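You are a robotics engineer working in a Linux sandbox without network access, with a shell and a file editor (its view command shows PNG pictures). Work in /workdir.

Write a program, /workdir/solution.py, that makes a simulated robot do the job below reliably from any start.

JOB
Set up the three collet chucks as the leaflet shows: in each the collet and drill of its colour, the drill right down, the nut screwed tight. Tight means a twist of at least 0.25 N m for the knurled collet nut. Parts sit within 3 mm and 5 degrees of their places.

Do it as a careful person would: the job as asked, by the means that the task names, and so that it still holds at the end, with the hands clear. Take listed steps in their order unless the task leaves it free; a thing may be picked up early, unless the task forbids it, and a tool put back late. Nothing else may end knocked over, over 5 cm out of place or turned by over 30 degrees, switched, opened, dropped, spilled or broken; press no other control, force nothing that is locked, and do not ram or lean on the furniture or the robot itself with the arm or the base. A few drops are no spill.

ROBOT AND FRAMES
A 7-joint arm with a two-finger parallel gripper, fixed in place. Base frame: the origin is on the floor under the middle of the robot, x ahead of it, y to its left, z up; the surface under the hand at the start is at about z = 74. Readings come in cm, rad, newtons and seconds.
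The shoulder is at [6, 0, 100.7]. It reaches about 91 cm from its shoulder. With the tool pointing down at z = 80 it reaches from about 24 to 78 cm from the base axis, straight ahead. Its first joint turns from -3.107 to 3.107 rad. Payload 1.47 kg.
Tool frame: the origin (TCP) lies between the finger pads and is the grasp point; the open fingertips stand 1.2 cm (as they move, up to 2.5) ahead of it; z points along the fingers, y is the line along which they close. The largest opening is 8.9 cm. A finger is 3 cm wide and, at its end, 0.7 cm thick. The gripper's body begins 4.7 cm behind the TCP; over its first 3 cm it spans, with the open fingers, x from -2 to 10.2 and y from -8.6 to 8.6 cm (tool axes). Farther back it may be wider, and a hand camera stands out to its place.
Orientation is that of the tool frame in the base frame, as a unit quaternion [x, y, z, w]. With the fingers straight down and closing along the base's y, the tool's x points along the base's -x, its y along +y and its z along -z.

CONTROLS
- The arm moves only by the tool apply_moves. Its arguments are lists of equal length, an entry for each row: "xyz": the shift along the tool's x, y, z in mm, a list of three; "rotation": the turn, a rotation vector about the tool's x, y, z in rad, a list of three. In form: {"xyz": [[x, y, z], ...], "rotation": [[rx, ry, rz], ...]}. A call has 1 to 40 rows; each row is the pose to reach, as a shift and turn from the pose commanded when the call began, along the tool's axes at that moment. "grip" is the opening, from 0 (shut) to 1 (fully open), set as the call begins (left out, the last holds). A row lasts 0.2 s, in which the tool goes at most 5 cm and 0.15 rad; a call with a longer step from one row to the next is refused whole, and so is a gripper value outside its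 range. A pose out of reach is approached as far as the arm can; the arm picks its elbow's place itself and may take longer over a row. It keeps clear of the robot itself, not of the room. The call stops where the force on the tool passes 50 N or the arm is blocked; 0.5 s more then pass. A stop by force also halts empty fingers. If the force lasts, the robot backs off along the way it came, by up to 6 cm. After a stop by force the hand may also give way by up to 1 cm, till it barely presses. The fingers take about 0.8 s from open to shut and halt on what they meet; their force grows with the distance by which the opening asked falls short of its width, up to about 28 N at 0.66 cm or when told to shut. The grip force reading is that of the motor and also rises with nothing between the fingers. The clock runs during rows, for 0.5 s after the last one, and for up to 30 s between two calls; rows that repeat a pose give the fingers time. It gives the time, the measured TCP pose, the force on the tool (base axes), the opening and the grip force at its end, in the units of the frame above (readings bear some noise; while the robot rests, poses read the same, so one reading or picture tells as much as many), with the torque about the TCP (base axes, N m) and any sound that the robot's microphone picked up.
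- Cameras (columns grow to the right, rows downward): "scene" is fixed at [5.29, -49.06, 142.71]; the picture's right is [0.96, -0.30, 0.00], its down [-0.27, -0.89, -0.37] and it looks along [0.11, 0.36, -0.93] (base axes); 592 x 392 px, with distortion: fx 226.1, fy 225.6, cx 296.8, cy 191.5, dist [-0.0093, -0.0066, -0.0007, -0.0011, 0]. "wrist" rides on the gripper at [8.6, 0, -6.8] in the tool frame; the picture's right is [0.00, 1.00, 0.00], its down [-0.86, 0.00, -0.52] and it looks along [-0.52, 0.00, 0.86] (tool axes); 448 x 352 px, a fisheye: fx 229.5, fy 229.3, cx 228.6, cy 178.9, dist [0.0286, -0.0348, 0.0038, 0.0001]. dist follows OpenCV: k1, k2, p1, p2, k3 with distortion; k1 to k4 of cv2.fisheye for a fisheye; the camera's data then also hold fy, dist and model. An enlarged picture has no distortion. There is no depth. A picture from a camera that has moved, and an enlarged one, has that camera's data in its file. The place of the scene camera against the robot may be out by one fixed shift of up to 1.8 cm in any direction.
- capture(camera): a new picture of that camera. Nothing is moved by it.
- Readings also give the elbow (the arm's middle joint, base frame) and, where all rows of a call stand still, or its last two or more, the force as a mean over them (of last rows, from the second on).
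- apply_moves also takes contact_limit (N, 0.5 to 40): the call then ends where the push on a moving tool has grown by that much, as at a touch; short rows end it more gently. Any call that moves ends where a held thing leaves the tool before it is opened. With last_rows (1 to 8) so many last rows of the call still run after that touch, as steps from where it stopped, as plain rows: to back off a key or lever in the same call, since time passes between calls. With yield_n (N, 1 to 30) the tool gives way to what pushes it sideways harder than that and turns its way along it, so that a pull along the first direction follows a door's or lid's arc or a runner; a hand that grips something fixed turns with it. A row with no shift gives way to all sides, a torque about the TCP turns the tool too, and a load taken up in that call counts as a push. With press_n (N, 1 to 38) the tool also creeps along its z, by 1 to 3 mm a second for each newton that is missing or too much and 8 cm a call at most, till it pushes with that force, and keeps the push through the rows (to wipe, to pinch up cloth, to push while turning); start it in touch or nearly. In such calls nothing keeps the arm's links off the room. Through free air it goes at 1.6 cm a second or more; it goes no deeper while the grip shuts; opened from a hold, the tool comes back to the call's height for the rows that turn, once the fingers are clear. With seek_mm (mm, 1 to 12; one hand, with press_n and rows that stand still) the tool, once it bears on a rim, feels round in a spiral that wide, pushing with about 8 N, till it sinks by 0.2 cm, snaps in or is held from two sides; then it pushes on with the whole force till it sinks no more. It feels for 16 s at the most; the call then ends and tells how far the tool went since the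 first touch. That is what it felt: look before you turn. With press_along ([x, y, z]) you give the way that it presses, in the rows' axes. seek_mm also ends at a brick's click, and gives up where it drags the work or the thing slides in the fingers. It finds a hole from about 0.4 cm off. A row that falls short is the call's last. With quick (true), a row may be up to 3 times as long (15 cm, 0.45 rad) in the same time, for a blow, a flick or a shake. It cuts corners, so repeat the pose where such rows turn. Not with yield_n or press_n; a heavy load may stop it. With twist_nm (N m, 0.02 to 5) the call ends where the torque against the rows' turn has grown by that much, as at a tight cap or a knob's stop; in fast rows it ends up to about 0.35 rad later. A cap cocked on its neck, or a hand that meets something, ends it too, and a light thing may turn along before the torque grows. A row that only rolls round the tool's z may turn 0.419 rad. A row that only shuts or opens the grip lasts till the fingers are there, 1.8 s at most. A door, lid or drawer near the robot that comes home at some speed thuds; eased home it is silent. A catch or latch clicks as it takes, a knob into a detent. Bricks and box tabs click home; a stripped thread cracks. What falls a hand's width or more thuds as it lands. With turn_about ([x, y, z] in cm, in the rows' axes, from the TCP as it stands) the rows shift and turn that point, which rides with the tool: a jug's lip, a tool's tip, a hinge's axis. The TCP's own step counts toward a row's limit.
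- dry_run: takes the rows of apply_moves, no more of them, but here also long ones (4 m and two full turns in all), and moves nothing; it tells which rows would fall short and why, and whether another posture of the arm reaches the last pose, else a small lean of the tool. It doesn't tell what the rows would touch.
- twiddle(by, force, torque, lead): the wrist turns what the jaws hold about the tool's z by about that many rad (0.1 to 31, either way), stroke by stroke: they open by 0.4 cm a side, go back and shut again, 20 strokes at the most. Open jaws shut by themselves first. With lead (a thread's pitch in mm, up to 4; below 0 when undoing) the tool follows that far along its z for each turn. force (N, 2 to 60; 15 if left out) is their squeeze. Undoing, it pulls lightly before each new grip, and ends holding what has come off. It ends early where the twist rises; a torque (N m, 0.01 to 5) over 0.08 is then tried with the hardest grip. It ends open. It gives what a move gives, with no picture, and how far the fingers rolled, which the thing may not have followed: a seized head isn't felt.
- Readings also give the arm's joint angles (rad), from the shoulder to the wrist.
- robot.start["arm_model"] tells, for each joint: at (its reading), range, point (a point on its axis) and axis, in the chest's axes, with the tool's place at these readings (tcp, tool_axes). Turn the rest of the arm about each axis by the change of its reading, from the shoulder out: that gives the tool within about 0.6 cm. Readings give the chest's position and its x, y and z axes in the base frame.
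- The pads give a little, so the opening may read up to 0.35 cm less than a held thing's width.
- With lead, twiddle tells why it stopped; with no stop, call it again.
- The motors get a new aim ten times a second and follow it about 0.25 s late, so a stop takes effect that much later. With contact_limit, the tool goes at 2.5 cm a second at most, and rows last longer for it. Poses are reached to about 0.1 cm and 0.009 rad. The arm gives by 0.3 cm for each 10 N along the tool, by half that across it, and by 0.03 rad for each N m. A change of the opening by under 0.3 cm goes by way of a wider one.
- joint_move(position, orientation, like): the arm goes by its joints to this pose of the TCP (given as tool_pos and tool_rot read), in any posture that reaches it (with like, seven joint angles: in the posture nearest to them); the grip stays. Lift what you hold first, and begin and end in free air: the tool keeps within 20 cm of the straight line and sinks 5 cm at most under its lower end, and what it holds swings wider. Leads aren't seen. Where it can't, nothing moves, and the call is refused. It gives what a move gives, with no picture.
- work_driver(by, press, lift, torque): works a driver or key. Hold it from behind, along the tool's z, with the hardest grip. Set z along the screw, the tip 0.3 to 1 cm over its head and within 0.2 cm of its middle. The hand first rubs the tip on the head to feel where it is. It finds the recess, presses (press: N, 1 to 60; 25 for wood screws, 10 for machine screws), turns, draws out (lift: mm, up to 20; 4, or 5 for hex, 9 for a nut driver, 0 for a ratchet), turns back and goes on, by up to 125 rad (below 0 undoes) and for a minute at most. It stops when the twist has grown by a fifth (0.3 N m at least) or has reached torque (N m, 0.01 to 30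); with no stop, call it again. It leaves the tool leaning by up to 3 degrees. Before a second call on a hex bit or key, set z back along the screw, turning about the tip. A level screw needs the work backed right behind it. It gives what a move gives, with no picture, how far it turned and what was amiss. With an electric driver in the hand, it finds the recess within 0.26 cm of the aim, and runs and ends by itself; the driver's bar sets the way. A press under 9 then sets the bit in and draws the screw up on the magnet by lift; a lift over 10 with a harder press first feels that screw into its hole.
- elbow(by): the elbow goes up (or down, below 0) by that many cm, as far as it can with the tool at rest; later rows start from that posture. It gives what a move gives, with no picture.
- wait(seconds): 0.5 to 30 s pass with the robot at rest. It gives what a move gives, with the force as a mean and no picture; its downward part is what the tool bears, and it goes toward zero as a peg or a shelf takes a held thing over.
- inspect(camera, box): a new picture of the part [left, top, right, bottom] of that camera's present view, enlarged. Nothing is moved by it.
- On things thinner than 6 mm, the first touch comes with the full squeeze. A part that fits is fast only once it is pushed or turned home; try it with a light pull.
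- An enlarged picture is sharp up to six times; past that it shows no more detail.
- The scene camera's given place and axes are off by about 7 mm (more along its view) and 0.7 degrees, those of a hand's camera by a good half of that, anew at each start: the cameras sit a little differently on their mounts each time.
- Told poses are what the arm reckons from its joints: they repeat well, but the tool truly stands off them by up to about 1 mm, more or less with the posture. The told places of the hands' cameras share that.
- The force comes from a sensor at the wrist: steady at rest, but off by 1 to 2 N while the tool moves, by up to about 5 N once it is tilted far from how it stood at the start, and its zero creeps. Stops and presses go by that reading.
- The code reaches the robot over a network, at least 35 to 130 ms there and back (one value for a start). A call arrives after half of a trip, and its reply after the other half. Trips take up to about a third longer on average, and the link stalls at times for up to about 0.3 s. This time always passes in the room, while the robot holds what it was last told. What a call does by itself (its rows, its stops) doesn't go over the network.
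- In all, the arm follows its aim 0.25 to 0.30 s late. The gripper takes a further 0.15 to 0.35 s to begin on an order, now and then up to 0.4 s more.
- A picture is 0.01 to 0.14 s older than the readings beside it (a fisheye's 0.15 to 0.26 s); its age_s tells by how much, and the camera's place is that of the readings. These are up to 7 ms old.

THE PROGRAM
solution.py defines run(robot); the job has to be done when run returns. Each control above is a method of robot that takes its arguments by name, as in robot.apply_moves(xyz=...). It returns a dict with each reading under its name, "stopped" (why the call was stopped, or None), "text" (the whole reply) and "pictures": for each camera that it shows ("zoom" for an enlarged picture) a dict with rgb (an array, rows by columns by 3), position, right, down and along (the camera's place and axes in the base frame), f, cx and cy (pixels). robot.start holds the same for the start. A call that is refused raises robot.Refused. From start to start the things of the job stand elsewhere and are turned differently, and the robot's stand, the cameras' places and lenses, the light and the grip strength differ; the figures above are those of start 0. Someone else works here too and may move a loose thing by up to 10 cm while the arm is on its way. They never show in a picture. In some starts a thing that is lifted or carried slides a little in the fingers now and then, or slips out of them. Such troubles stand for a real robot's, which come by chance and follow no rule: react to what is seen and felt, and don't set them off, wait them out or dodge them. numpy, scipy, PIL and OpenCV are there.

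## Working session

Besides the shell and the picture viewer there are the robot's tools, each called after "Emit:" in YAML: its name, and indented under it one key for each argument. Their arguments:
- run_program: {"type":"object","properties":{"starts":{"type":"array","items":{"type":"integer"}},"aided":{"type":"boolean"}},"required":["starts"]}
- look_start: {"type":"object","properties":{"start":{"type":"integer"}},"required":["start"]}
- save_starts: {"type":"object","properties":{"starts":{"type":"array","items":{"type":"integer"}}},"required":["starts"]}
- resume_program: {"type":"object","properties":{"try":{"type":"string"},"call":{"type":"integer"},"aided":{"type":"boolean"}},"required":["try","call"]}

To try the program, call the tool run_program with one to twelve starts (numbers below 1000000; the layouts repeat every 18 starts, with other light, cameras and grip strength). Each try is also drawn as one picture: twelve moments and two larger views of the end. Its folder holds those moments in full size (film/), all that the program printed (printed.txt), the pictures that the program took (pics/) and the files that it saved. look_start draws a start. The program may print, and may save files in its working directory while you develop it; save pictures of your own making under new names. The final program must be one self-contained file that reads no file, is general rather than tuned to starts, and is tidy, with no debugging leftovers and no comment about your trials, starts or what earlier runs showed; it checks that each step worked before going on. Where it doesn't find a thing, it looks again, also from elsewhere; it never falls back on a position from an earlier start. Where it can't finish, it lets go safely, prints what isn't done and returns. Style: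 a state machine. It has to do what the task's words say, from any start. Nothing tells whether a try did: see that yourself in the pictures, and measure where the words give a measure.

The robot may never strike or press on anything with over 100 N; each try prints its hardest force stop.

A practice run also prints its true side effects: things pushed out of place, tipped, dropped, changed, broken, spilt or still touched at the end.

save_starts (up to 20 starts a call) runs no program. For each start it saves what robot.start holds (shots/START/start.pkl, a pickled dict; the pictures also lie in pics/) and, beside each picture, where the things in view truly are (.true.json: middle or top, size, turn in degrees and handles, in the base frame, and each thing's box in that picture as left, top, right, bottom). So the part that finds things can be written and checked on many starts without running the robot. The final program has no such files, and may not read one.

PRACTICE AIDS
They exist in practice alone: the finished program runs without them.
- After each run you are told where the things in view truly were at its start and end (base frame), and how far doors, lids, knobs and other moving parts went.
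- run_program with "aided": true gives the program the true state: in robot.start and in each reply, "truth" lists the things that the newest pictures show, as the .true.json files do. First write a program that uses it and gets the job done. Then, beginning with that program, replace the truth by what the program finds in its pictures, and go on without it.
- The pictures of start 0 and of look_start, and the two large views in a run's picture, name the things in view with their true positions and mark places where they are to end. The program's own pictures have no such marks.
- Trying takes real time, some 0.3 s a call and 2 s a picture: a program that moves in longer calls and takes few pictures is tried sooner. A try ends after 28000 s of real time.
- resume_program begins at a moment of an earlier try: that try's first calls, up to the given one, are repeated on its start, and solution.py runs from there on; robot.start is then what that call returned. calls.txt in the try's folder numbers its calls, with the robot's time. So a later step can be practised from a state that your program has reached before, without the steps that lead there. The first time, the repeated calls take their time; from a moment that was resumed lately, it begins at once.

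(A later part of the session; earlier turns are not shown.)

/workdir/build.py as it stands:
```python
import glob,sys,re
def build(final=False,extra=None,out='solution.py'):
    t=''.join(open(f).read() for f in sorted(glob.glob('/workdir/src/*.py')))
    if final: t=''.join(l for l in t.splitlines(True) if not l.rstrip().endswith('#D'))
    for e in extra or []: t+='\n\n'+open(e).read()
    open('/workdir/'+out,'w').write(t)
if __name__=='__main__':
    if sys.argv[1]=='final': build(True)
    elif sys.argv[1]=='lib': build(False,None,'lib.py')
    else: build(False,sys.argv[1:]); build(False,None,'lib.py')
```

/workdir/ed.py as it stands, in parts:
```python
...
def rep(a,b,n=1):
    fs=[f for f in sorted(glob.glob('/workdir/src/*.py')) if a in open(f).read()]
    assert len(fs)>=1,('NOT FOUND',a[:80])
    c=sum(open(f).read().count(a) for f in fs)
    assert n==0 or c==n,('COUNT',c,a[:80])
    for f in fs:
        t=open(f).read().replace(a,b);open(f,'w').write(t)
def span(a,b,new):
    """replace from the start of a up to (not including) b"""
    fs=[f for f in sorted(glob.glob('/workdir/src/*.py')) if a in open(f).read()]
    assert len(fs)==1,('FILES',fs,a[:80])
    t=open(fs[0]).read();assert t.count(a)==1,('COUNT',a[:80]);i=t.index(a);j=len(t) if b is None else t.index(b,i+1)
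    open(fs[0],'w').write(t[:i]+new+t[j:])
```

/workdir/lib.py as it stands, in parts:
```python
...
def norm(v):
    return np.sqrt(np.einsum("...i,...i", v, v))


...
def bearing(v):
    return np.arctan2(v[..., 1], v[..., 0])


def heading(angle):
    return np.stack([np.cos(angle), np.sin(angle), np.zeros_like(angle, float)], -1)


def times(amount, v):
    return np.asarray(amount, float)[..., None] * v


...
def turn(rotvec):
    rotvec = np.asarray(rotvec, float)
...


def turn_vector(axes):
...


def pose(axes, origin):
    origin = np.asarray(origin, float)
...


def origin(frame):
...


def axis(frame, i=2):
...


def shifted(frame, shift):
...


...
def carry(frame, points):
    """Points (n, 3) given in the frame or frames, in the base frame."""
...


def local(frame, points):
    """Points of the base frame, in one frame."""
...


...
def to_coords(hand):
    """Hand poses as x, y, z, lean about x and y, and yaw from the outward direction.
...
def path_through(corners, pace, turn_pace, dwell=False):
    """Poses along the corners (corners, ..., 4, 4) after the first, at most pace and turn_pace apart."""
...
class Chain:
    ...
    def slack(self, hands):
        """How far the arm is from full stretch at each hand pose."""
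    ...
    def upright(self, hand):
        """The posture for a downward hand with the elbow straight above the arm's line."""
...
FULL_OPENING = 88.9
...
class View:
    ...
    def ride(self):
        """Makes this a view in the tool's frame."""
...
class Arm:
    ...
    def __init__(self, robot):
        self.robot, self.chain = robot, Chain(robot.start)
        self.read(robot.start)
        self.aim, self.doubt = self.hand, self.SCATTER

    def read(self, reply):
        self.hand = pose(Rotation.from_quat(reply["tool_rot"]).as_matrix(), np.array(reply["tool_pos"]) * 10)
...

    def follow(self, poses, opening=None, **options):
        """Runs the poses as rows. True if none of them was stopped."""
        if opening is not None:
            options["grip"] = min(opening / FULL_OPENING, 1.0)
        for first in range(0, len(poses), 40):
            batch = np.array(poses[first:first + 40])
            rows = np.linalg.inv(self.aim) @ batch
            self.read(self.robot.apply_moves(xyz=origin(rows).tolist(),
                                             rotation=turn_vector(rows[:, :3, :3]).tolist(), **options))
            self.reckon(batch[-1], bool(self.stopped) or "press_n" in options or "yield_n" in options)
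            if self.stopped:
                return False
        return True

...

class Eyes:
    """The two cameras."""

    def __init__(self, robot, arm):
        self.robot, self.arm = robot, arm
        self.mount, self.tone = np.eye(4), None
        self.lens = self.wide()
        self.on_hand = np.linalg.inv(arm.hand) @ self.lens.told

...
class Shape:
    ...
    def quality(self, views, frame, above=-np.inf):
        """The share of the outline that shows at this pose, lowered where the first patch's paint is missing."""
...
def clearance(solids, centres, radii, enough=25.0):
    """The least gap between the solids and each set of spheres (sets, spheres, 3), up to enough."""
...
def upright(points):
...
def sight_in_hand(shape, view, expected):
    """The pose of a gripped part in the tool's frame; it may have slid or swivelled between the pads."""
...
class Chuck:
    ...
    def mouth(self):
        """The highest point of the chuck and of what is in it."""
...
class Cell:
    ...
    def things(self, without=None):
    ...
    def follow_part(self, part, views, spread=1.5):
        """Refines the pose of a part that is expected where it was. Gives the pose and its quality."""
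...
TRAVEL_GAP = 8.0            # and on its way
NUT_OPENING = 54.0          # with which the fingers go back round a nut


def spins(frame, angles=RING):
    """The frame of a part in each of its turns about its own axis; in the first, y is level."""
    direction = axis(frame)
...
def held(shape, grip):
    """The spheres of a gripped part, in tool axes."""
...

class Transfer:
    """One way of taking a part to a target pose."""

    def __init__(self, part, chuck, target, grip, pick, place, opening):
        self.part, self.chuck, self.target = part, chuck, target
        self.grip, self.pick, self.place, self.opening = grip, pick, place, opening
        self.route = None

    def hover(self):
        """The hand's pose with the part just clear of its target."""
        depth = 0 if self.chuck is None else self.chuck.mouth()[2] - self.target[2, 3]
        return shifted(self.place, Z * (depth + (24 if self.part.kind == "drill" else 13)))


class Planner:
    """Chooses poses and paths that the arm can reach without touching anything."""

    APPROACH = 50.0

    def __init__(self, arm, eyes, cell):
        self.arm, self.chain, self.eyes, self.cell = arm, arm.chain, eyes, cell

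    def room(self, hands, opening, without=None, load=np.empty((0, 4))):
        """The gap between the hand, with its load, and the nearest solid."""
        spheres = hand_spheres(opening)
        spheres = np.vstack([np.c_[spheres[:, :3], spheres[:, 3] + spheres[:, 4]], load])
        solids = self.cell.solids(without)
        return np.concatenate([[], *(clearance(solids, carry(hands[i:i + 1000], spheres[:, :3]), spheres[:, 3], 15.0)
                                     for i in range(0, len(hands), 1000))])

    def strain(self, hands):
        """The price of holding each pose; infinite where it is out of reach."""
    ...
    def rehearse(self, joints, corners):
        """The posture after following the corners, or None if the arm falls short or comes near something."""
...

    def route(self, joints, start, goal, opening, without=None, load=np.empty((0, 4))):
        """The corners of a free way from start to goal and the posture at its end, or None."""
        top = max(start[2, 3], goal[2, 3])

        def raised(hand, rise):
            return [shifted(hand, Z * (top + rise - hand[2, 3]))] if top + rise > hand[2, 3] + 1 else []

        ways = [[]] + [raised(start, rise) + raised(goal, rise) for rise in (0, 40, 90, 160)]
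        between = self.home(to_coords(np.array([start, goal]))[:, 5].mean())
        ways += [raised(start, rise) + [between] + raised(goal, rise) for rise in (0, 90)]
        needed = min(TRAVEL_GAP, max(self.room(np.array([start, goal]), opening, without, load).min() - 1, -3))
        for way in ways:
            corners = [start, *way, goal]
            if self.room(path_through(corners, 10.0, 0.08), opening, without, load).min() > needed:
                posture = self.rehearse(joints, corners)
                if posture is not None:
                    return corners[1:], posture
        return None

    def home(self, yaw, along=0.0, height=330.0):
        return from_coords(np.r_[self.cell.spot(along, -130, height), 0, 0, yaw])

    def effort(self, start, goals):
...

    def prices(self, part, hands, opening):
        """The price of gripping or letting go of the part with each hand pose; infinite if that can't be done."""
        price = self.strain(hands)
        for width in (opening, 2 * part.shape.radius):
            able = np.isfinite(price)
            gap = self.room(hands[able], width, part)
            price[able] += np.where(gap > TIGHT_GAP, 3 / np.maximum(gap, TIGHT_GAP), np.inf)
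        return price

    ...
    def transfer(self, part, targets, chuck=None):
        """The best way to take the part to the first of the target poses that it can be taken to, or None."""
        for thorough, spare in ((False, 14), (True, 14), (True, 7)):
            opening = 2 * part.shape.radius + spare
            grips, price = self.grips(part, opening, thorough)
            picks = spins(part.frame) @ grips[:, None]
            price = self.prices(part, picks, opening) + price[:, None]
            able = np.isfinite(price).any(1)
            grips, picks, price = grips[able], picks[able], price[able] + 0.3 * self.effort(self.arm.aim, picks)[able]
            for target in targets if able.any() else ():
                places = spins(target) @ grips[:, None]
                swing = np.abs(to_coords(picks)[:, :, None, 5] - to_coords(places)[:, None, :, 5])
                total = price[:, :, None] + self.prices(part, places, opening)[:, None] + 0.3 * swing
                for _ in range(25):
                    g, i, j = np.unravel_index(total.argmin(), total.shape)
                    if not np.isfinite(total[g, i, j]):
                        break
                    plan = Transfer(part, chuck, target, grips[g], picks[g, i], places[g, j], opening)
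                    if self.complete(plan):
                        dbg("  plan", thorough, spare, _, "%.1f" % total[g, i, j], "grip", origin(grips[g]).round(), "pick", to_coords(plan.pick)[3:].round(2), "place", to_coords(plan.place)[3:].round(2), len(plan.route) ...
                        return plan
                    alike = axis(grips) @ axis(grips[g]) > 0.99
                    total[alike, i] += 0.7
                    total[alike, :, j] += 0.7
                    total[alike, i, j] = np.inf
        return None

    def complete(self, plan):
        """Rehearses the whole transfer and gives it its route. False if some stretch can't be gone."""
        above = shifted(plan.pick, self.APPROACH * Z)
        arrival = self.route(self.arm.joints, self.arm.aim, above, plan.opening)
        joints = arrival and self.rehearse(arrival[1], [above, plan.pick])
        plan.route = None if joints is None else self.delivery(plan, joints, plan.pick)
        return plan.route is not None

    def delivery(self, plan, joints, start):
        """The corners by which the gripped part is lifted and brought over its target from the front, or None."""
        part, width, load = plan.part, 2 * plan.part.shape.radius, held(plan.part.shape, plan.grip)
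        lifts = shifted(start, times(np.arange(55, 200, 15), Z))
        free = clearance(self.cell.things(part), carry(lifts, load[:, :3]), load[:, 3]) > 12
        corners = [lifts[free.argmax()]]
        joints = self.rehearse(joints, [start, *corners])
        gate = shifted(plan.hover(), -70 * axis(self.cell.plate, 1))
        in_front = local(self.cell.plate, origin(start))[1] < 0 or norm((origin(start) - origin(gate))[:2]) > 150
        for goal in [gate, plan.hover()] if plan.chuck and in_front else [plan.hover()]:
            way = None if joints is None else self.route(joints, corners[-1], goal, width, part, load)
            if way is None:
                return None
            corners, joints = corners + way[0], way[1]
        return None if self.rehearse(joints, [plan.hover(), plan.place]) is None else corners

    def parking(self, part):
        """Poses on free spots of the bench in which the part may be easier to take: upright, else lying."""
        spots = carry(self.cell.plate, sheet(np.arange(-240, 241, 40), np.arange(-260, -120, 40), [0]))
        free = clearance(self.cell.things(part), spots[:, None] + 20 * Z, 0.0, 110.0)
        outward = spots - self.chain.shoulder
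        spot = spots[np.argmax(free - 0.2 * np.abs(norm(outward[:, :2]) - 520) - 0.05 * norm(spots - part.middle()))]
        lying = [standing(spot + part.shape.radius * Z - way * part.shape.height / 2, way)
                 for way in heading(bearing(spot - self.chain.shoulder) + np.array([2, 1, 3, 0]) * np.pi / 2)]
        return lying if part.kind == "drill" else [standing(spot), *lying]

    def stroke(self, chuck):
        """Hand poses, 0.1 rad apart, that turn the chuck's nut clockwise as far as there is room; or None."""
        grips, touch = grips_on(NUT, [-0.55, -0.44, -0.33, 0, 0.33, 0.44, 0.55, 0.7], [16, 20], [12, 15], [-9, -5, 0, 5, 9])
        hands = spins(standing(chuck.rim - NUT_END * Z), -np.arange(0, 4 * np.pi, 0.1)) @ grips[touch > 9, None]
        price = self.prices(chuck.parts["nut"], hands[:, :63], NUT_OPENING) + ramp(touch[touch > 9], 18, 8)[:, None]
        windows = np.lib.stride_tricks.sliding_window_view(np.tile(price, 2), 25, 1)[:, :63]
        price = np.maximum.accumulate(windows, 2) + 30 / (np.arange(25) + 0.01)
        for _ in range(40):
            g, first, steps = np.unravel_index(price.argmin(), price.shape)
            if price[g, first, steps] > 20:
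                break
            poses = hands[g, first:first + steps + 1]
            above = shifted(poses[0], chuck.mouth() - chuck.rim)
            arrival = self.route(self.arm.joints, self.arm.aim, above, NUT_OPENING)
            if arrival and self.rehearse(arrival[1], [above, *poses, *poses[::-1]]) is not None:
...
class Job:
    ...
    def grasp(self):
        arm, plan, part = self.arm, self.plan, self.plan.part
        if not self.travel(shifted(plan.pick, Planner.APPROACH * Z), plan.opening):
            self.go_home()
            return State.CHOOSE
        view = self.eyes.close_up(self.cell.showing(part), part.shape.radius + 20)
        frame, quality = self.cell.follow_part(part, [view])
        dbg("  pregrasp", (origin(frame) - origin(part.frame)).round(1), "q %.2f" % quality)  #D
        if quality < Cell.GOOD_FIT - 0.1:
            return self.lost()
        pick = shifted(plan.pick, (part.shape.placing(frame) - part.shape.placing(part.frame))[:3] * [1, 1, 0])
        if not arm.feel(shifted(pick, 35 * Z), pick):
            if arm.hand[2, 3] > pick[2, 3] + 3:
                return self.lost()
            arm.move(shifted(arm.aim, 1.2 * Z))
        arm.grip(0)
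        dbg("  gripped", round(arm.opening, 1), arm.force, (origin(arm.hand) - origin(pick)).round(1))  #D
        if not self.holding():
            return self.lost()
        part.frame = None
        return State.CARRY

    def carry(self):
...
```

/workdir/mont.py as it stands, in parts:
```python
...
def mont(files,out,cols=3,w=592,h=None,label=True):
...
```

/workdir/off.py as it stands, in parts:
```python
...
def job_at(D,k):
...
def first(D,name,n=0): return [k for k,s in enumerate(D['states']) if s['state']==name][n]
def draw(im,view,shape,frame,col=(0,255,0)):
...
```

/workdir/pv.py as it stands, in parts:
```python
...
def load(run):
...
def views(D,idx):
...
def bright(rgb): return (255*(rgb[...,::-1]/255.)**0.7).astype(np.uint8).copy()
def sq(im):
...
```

View /workdir/pics/m.png

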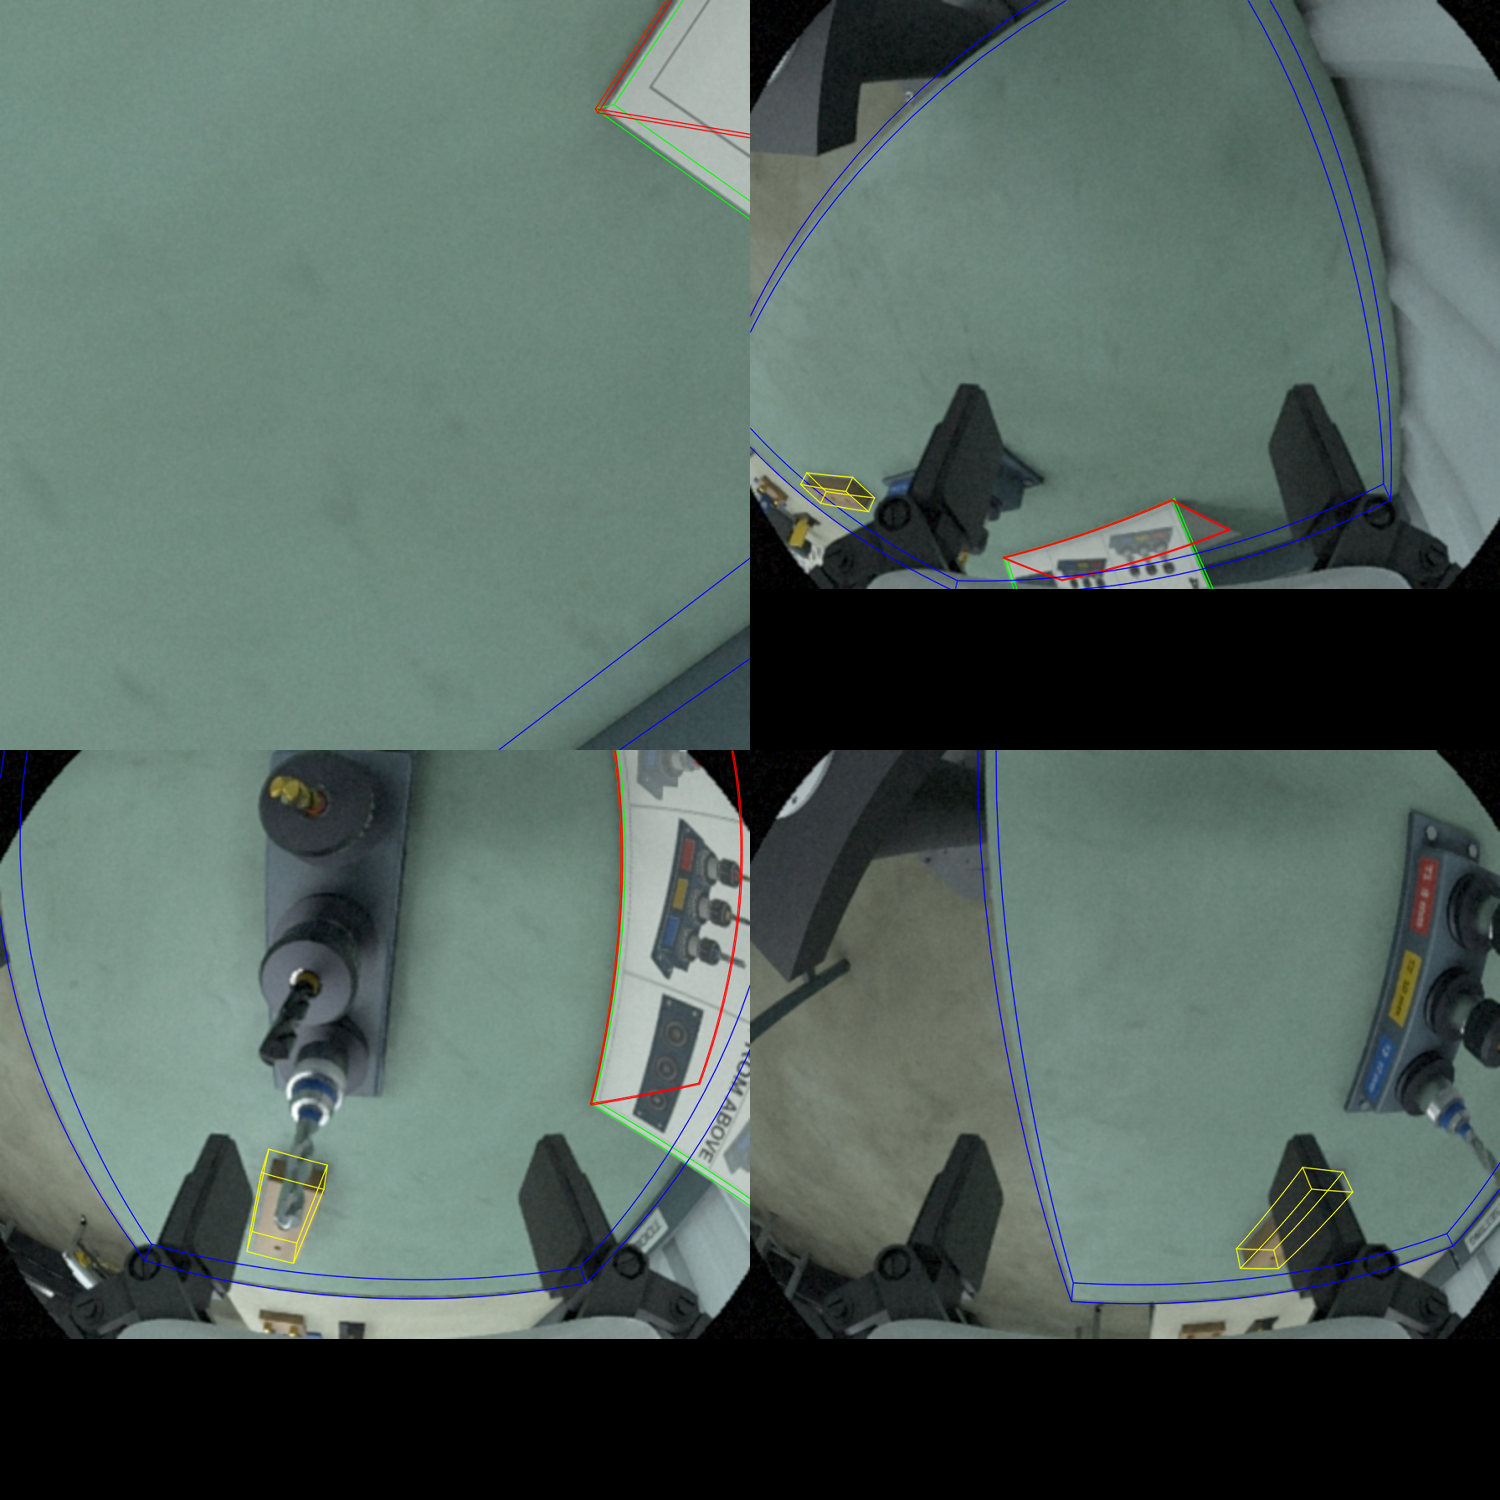

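```bash
cd /workdir && cat > t15.py <<'E'
from off import *
D=load('019_start4');k=first(D,'GRASP',-1);j=job_at(D,k);c=j.cell;q=D['states'][k]['plan'];p=c.parts[q['part']]
v,w=views(D,[201,202]);ims=[]
fr,qq=c.follow_part(p,[v]);print(origin(fr)-origin(p.frame),qq,p.shape.quality([v],p.frame),origin(p.frame),axis(p.frame))
im=bright(v.rgb);draw(im,v,p.shape,p.frame,(0,0,255));draw(im,v,p.shape,fr);ims.append(sq(im))
w.ride();e=np.linalg.inv(q['grip']);f=sight_in_hand(p.shape,w,e)
im=bright(w.rgb);draw(im,w,p.shape,e,(0,0,255));draw(im,w,p.shape,f);ims.append(sq(im))
mont(ims,'pics/m.png',2,600)
E
python3 t15.py; for r in 0 1 4 8 9 16; do echo $r $(grep turned runs/019_start$r/dbg.txt | grep -v '\[\] ' | sed -e 's/.*turned//' -e 's/  */ /g' | awk '{print $1}' | tr '\n' ' '); done
```

```text
[ 4.97  0.51 -0.07] 0.822857 0.55539083 [  87.45 -539.83  763.93] [-0.07  1.   -0.  ]
0
1 19.2 6.4 12.6 19.5 19.4
4 19.2 16.0 19.0 19.2
8 19.3 11.2 19.0 19.3 19.4
9 19.1 27.2 31.8 33.2
16
```

View /workdir/pics/m.png

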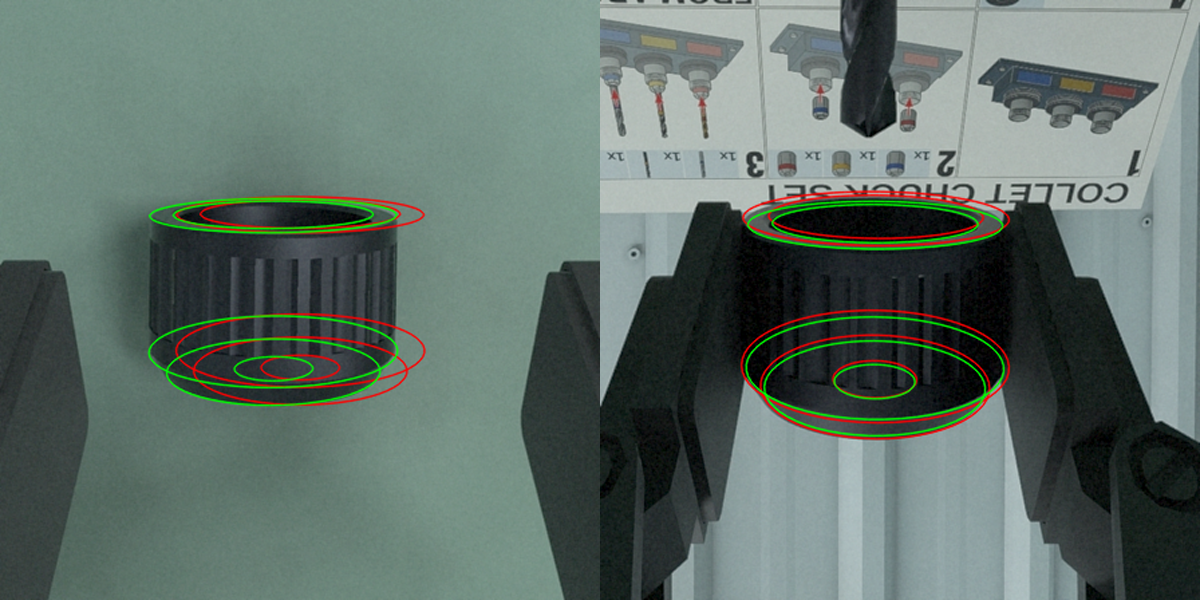

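```bash
cd /workdir && cp -r src src_v1 && cat ed.py && cat > /tmp/e.py <<'E'
import sys; sys.path.insert(0,'/workdir')
from ed import *
span('    def follow(self, poses, opening=None, **options):','class Eyes:','''    def follow(self, poses, opening=None, bound=False, **options):
        """Runs the poses as rows. True if none of them was stopped.

        bound tells that something may hold the hand off its path."""
        if opening is not None:
            options["grip"], self.shut = min(opening / FULL_OPENING, 1.0), opening == 0
        for first in range(0, len(poses), 40):
            batch = np.array(poses[first:first + 40])
            rows = np.linalg.inv(self.aim) @ batch
            self.read(self.robot.apply_moves(xyz=origin(rows).tolist(),
                                             rotation=turn_vector(rows[:, :3, :3]).tolist(), **options))
            self.reckon(batch[-1], bool(self.stopped) or "press_n" in options, bound)
            if self.stopped:
                return False
        return True

    def reckon(self, asked, diverted, bound=False):
        """Rows count from the commanded pose, which is never told: it is filtered from readings in free air."""
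        if diverted or norm(origin(asked) - origin(self.hand)) > 8:
            self.aim, self.doubt = self.hand, 4 * self.SCATTER
            return
        lever = np.eye(6)
        lever[:3, 3:] = np.cross(np.eye(3), origin(asked) - origin(self.aim)).T
        doubt = lever @ self.doubt @ lever.T + 0.02 * self.SCATTER
        gain = np.zeros((6, 6)) if bound else doubt @ np.linalg.inv(doubt + self.SCATTER)
        miss = np.r_[origin(self.hand) - origin(asked), turn_vector(self.hand[:3, :3] @ asked[:3, :3].T)]
        shift, twist = (gain @ miss).reshape(2, 3)
        self.aim, self.doubt = pose(turn(twist) @ asked[:3, :3], origin(asked) + shift), doubt - gain @ doubt

    def move(self, *corners, pace=45.0, **options):
        return self.follow(path_through([self.aim, *corners], pace, 0.14, dwell=True), **options)

    def feel(self, *corners):
        """Moves slowly, as far as a touch. True if nothing was touched."""
        return self.follow(path_through([self.aim, *corners], 4.5, 0.1), bound=True, contact_limit=5.0)

    def grip(self, opening):
        return self.follow([self.aim], opening, bound=True)

    def gripping(self):
        return self.shut and self.opening > 3

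    def unwind(self, hand):
        """Goes to a pose in free air by the joints, ending with the elbow up. False if that is refused."""
        try:
            self.read(self.robot.joint_move(position=(origin(hand) / 10).tolist(),
                                            orientation=Rotation.from_matrix(hand[:3, :3]).as_quat().tolist(),
                                            like=self.chain.upright(hand).tolist()))
        except self.robot.Refused:
            return False
        self.doubt = 0.1 * self.SCATTER
        self.reckon(hand, bool(self.stopped))
        return not self.stopped


''')
rep('''        self.aim, self.doubt = self.hand, self.SCATTER

    def read''','''        self.aim, self.doubt, self.shut = self.hand, self.SCATTER, False

    def read''')
# ---- planner
rep('''NUT_OPENING = 54.0          # with which the fingers go back round a nut
''','''NUT_OPENING = 54.0          # with which the fingers go back round a nut
APPROACH = 50.0             # from which the hand comes straight down on a part
LIFT = 55.0                 # over the bench, at which a part is carried
NO_LOAD = np.empty((0, 4))
''')
span('class Transfer:','    def __init__(self, arm, eyes, cell):','''def headroom(part, target, chuck):
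    """How far over its target the part is clear of the chuck."""
    depth = 0 if chuck is None else chuck.mouth()[2] - target[2, 3]
    return depth + (24 if part.kind == "drill" else 13)


class Transfer:
    """One way of taking a part to a target pose, which is in the chuck or, without one, on the bench."""

    def __init__(self, part, chuck, target, grip, pick, place, opening):
        self.part, self.chuck, self.target = part, chuck, target
        self.grip, self.pick, self.place, self.opening = grip, pick, place, opening
        self.route = None

    def hover(self):
        return shifted(self.place, Z * headroom(self.part, self.target, self.chuck))

    def burden(self):
        """The opening, the part and its spheres, as the planner takes them for a full hand."""
        return 2 * self.part.shape.radius, self.part, held(self.part.shape, self.grip)


class Planner:
    """Chooses poses and paths that the arm can reach without touching anything."""

''')
rep('def room(self, hands, opening, without=None, load=np.empty((0, 4))):','def room(self, hands, opening, without=None, load=NO_LOAD):')
span('    def route(self, joints','    def home(self','''    def route(self, joints, start, goal, opening, without=None, load=NO_LOAD):
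        """The corners of a free way from start to goal and the posture at its end, or None."""
        top, front = max(start[2, 3], goal[2, 3]), -axis(self.cell.plate, 1)

        def raised(hand, rise):
            return [shifted(hand, Z * (top + rise - hand[2, 3]))] if top + rise > hand[2, 3] + 1 else []

        sidestep = front @ origin(goal - start)
        ways = [[], [shifted(start, sidestep * front)]] if len(load) and sidestep > 20 else [[]]
        ways += [raised(start, rise) + raised(goal, rise) for rise in (0, 40, 90, 160)]
        between = self.home(to_coords(np.array([start, goal]))[:, 5].mean())
        ways += [raised(start, rise) + [between] + raised(goal, rise) for rise in (0, 90)]
        inward = -heading(bearing(origin(start)))
        ways += [[shifted(start, back), between] + raised(goal, 0) for back in (-50 * axis(start), 50 * (inward + Z))]
        needed = min(TRAVEL_GAP, max(self.room(np.array([start, goal]), opening, without, load).min() - 1, -6))
        for way in ways:
            corners = [start, *way, goal]
            if self.room(path_through(corners, 10.0, 0.08), opening, without, load).min() > needed:
                posture = self.rehearse(joints, corners)
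                if posture is not None:
                    return corners[1:], posture
        return None

''')
span('    def prices(self, part, hands, opening):','        for width in (opening','''    def prices(self, part, hands, opening, rise=0.0):
        """The price of gripping or letting go of the part with each hand pose, come to from rise mm above.

        It is infinite where that can't be done."""
        price = np.maximum(self.strain(hands), self.strain(shifted(hands, rise * Z)))
''')
rep('price = self.prices(part, picks, opening) + price[:, None]','price = self.prices(part, picks, opening, LIFT) + price[:, None]')
rep('''                total = price[:, :, None] + self.prices(part, places, opening)[:, None] + 0.3 * swing
''','''                ending = self.prices(part, places, opening, headroom(part, target, chuck))
                total = price[:, :, None] + ending[:, None] + 0.3 * swing
''')
rep('self.APPROACH * Z)','APPROACH * Z)')
span('    def delivery(self','    def parking(self','''    def delivery(self, plan, joints, start):
        """The corners by which the gripped part is lifted and brought over its target, or None.

        Where there is room, it stays low over the bench and rises only in front of its chuck."""
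        cell, load = self.cell, plan.burden()[2]
        lifts = shifted(start, times(np.arange(LIFT, 200, 15), Z))
        lift = lifts[np.argmax(clearance(cell.things(plan.part), carry(lifts, load[:, :3]), load[:, 3]) > 12)]
        joints, front = self.rehearse(joints, [start, lift]), -axis(cell.plate, 1)
        along, back, _ = local(cell.plate, origin(start))
        choices = [[]]
        if plan.chuck and (back < -50 or abs(along) > 150):
            low = shifted(plan.place, Z * (cell.level + LIFT - plan.target[2, 3]))
            feet = shifted(low, times(np.arange(85, 200, 15), front))
            feet = feet[(self.room(feet, *plan.burden()) > TRAVEL_GAP + 3) & np.isfinite(self.strain(feet))]
            gate = shifted(plan.hover(), 80 * front)
            choices = [[*feet[:1], gate], [gate], []]
        for stops in choices if joints is not None else ():
            corners = self.onward(plan, joints, lift, stops)
            if corners:
                return [lift, *corners]
        return None

    def onward(self, plan, joints, start, stops=()):
        """The corners that take the full hand by the stops to where it can put the part down, or None."""
        corners = [start]
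        for goal in (*stops, plan.hover()):
            way = self.route(joints, corners[-1], goal, *plan.burden())
            if way is None:
                return None
            corners, joints = corners + way[0], way[1]
        return None if self.rehearse(joints, [plan.hover(), plan.place]) is None else corners[1:]

    def holds_good(self, plan):
        """Whether the hand, now over the target, can still go down and come up again."""
        ends = np.array([plan.hover(), plan.place])
        return (self.room(ends, plan.opening, plan.part).min() > -0.5 and self.chain.slack(ends).min() > 1
                and self.rehearse(self.arm.joints, [self.arm.aim, *ends, ends[0]]) is not None)

    def redirect(self, plan, targets, chuck=None):
        """A way to take the part, as it sits in the hand, to one of the targets; or None."""
        for target in targets:
            places = spins(target) @ plan.grip
            price = self.prices(plan.part, places, plan.opening, headroom(plan.part, target, chuck))
            for place in places[np.argsort(price + self.effort(self.arm.aim, places))[:np.isfinite(price).sum()]]:
                new = Transfer(plan.part, chuck, target, plan.grip, plan.pick, place, plan.opening)
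                new.route = self.onward(new, self.arm.joints, self.arm.aim)
                if new.route:
                    return new
        return None

''')
rep('Planner.APPROACH','APPROACH')
E
python3 /tmp/e.py && python3 build.py dev.py && cat t10.py
```

```text
import glob
def rep(a,b,n=1):
    fs=[f for f in sorted(glob.glob('/workdir/src/*.py')) if a in open(f).read()]
    assert len(fs)>=1,('NOT FOUND',a[:80])
    c=sum(open(f).read().count(a) for f in fs)
    assert n==0 or c==n,('COUNT',c,a[:80])
    for f in fs:
        t=open(f).read().replace(a,b);open(f,'w').write(t)
def span(a,b,new):
    """replace from the start of a up to (not including) b"""
    fs=[f for f in sorted(glob.glob('/workdir/src/*.py')) if a in open(f).read()]
    assert len(fs)==1,('FILES',fs,a[:80])
    t=open(fs[0]).read();assert t.count(a)==1,('COUNT',a[:80]);i=t.index(a);j=len(t) if b is None else t.index(b,i+1)
    open(fs[0],'w').write(t[:i]+new+t[j:])
from off import *
import sys
D=load(sys.argv[1]);j=job_at(D,first(D,'CHOOSE'));P=j.planner;c=j.cell
for i,p in enumerate(c.parts):
    k=c.chucks[i%3];t=time.time()
    pl=P.transfer(p,[standing(k.seat(p.kind))],k);print(str(p),pl is not None,'%.1f'%(time.time()-t))
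    p.frame=standing(k.seat(p.kind));c.take_stock()
    if p.kind=='nut': t=time.time();print(P.stroke(k) is not None,'%.1f'%(time.time()-t))
```

```bash
cd /workdir && grep -n "def redirect\|def holds_good\|def onward\|def gripping\|def headroom\|APPROACH" src/*.py && python3 build.py dev.py && python3 t10.py 019_start0 2>&1 | cut -c1-160
```

```text
src/25_arm.py:65:    def gripping(self):
src/50_plan.py:9:APPROACH = 50.0             # from which the hand comes straight down on a part
src/50_plan.py:39:def headroom(part, target, chuck):
src/50_plan.py:198:        above = shifted(plan.pick, APPROACH * Z)
src/50_plan.py:226:    def onward(self, plan, joints, start, stops=()):
src/50_plan.py:236:    def holds_good(self, plan):
src/50_plan.py:242:    def redirect(self, plan, targets, chuck=None):
src/60_job.py:197:        if not self.travel(shifted(plan.pick, APPROACH * Z), plan.opening):
  plan False 14 0 4.4 grip [ 0.  0. 52.] pick [ 0.01 -0.01  1.95] place [0. 0. 2.] 4
red collet True 1.1
  plan False 14 0 4.4 grip [ 0.  0. 52.] pick [0.06 0.01 2.18] place [0.   0.   2.11] 4
yellow collet True 1.0
  plan False 14 0 5.6 grip [ 0.  0. 52.] pick [-0.    0.02  0.76] place [0.   0.   0.65] 4
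blue collet True 0.9
  plan False 14 0 2.0 grip [ 3.  0. 86.] pick [-0.2   0.17  2.3 ] place [-0.25  0.07  2.26] 6
red drill True 0.5
  plan False 14 0 1.4 grip [ 0.  0. 80.] pick [0.01 0.   2.1 ] place [0.   0.   2.11] 4
yellow drill True 0.8
  plan False 14 0 1.8 grip [  5.   0. 109.] pick [-0.15  0.2   2.05] place [-0.23  0.13  2.21] 4
blue drill True 1.0
  plan False 14 0 3.5 grip [ 6.  0. 35.] pick [-0.24 -0.09 -0.29] place [-0.25 -0.07 -0.35] 3
nut True 1.2
  stroke 22 0 2.8 [ 377.41 -537.24  852.1    -0.28   -0.34    0.27] [-0.11  0.43 -1.95] gap 8.8
True 1.4
  plan False 14 0 3.6 grip [-6.  0. 31.] pick [-0.1  -0.78  0.38] place [-0.56 -0.56  0.28] 5
nut True 1.2
  stroke 12 0 4.8 [ 334.28 -587.25  856.35   -0.33    0.03   -0.62] [-0.09  0.32 -1.83] gap 3.3
True 1.0
  plan False 14 0 3.7 grip [-6.  0. 31.] pick [-0.26 -0.74  0.43] place [-0.56 -0.56  0.39] 5
nut True 1.2
  stroke 11 0 4.3 [ 265.29 -658.24  852.1     0.09   -0.43    1.4 ] [-0.34 -0.28  0.29] gap 7.9
True 0.8
```

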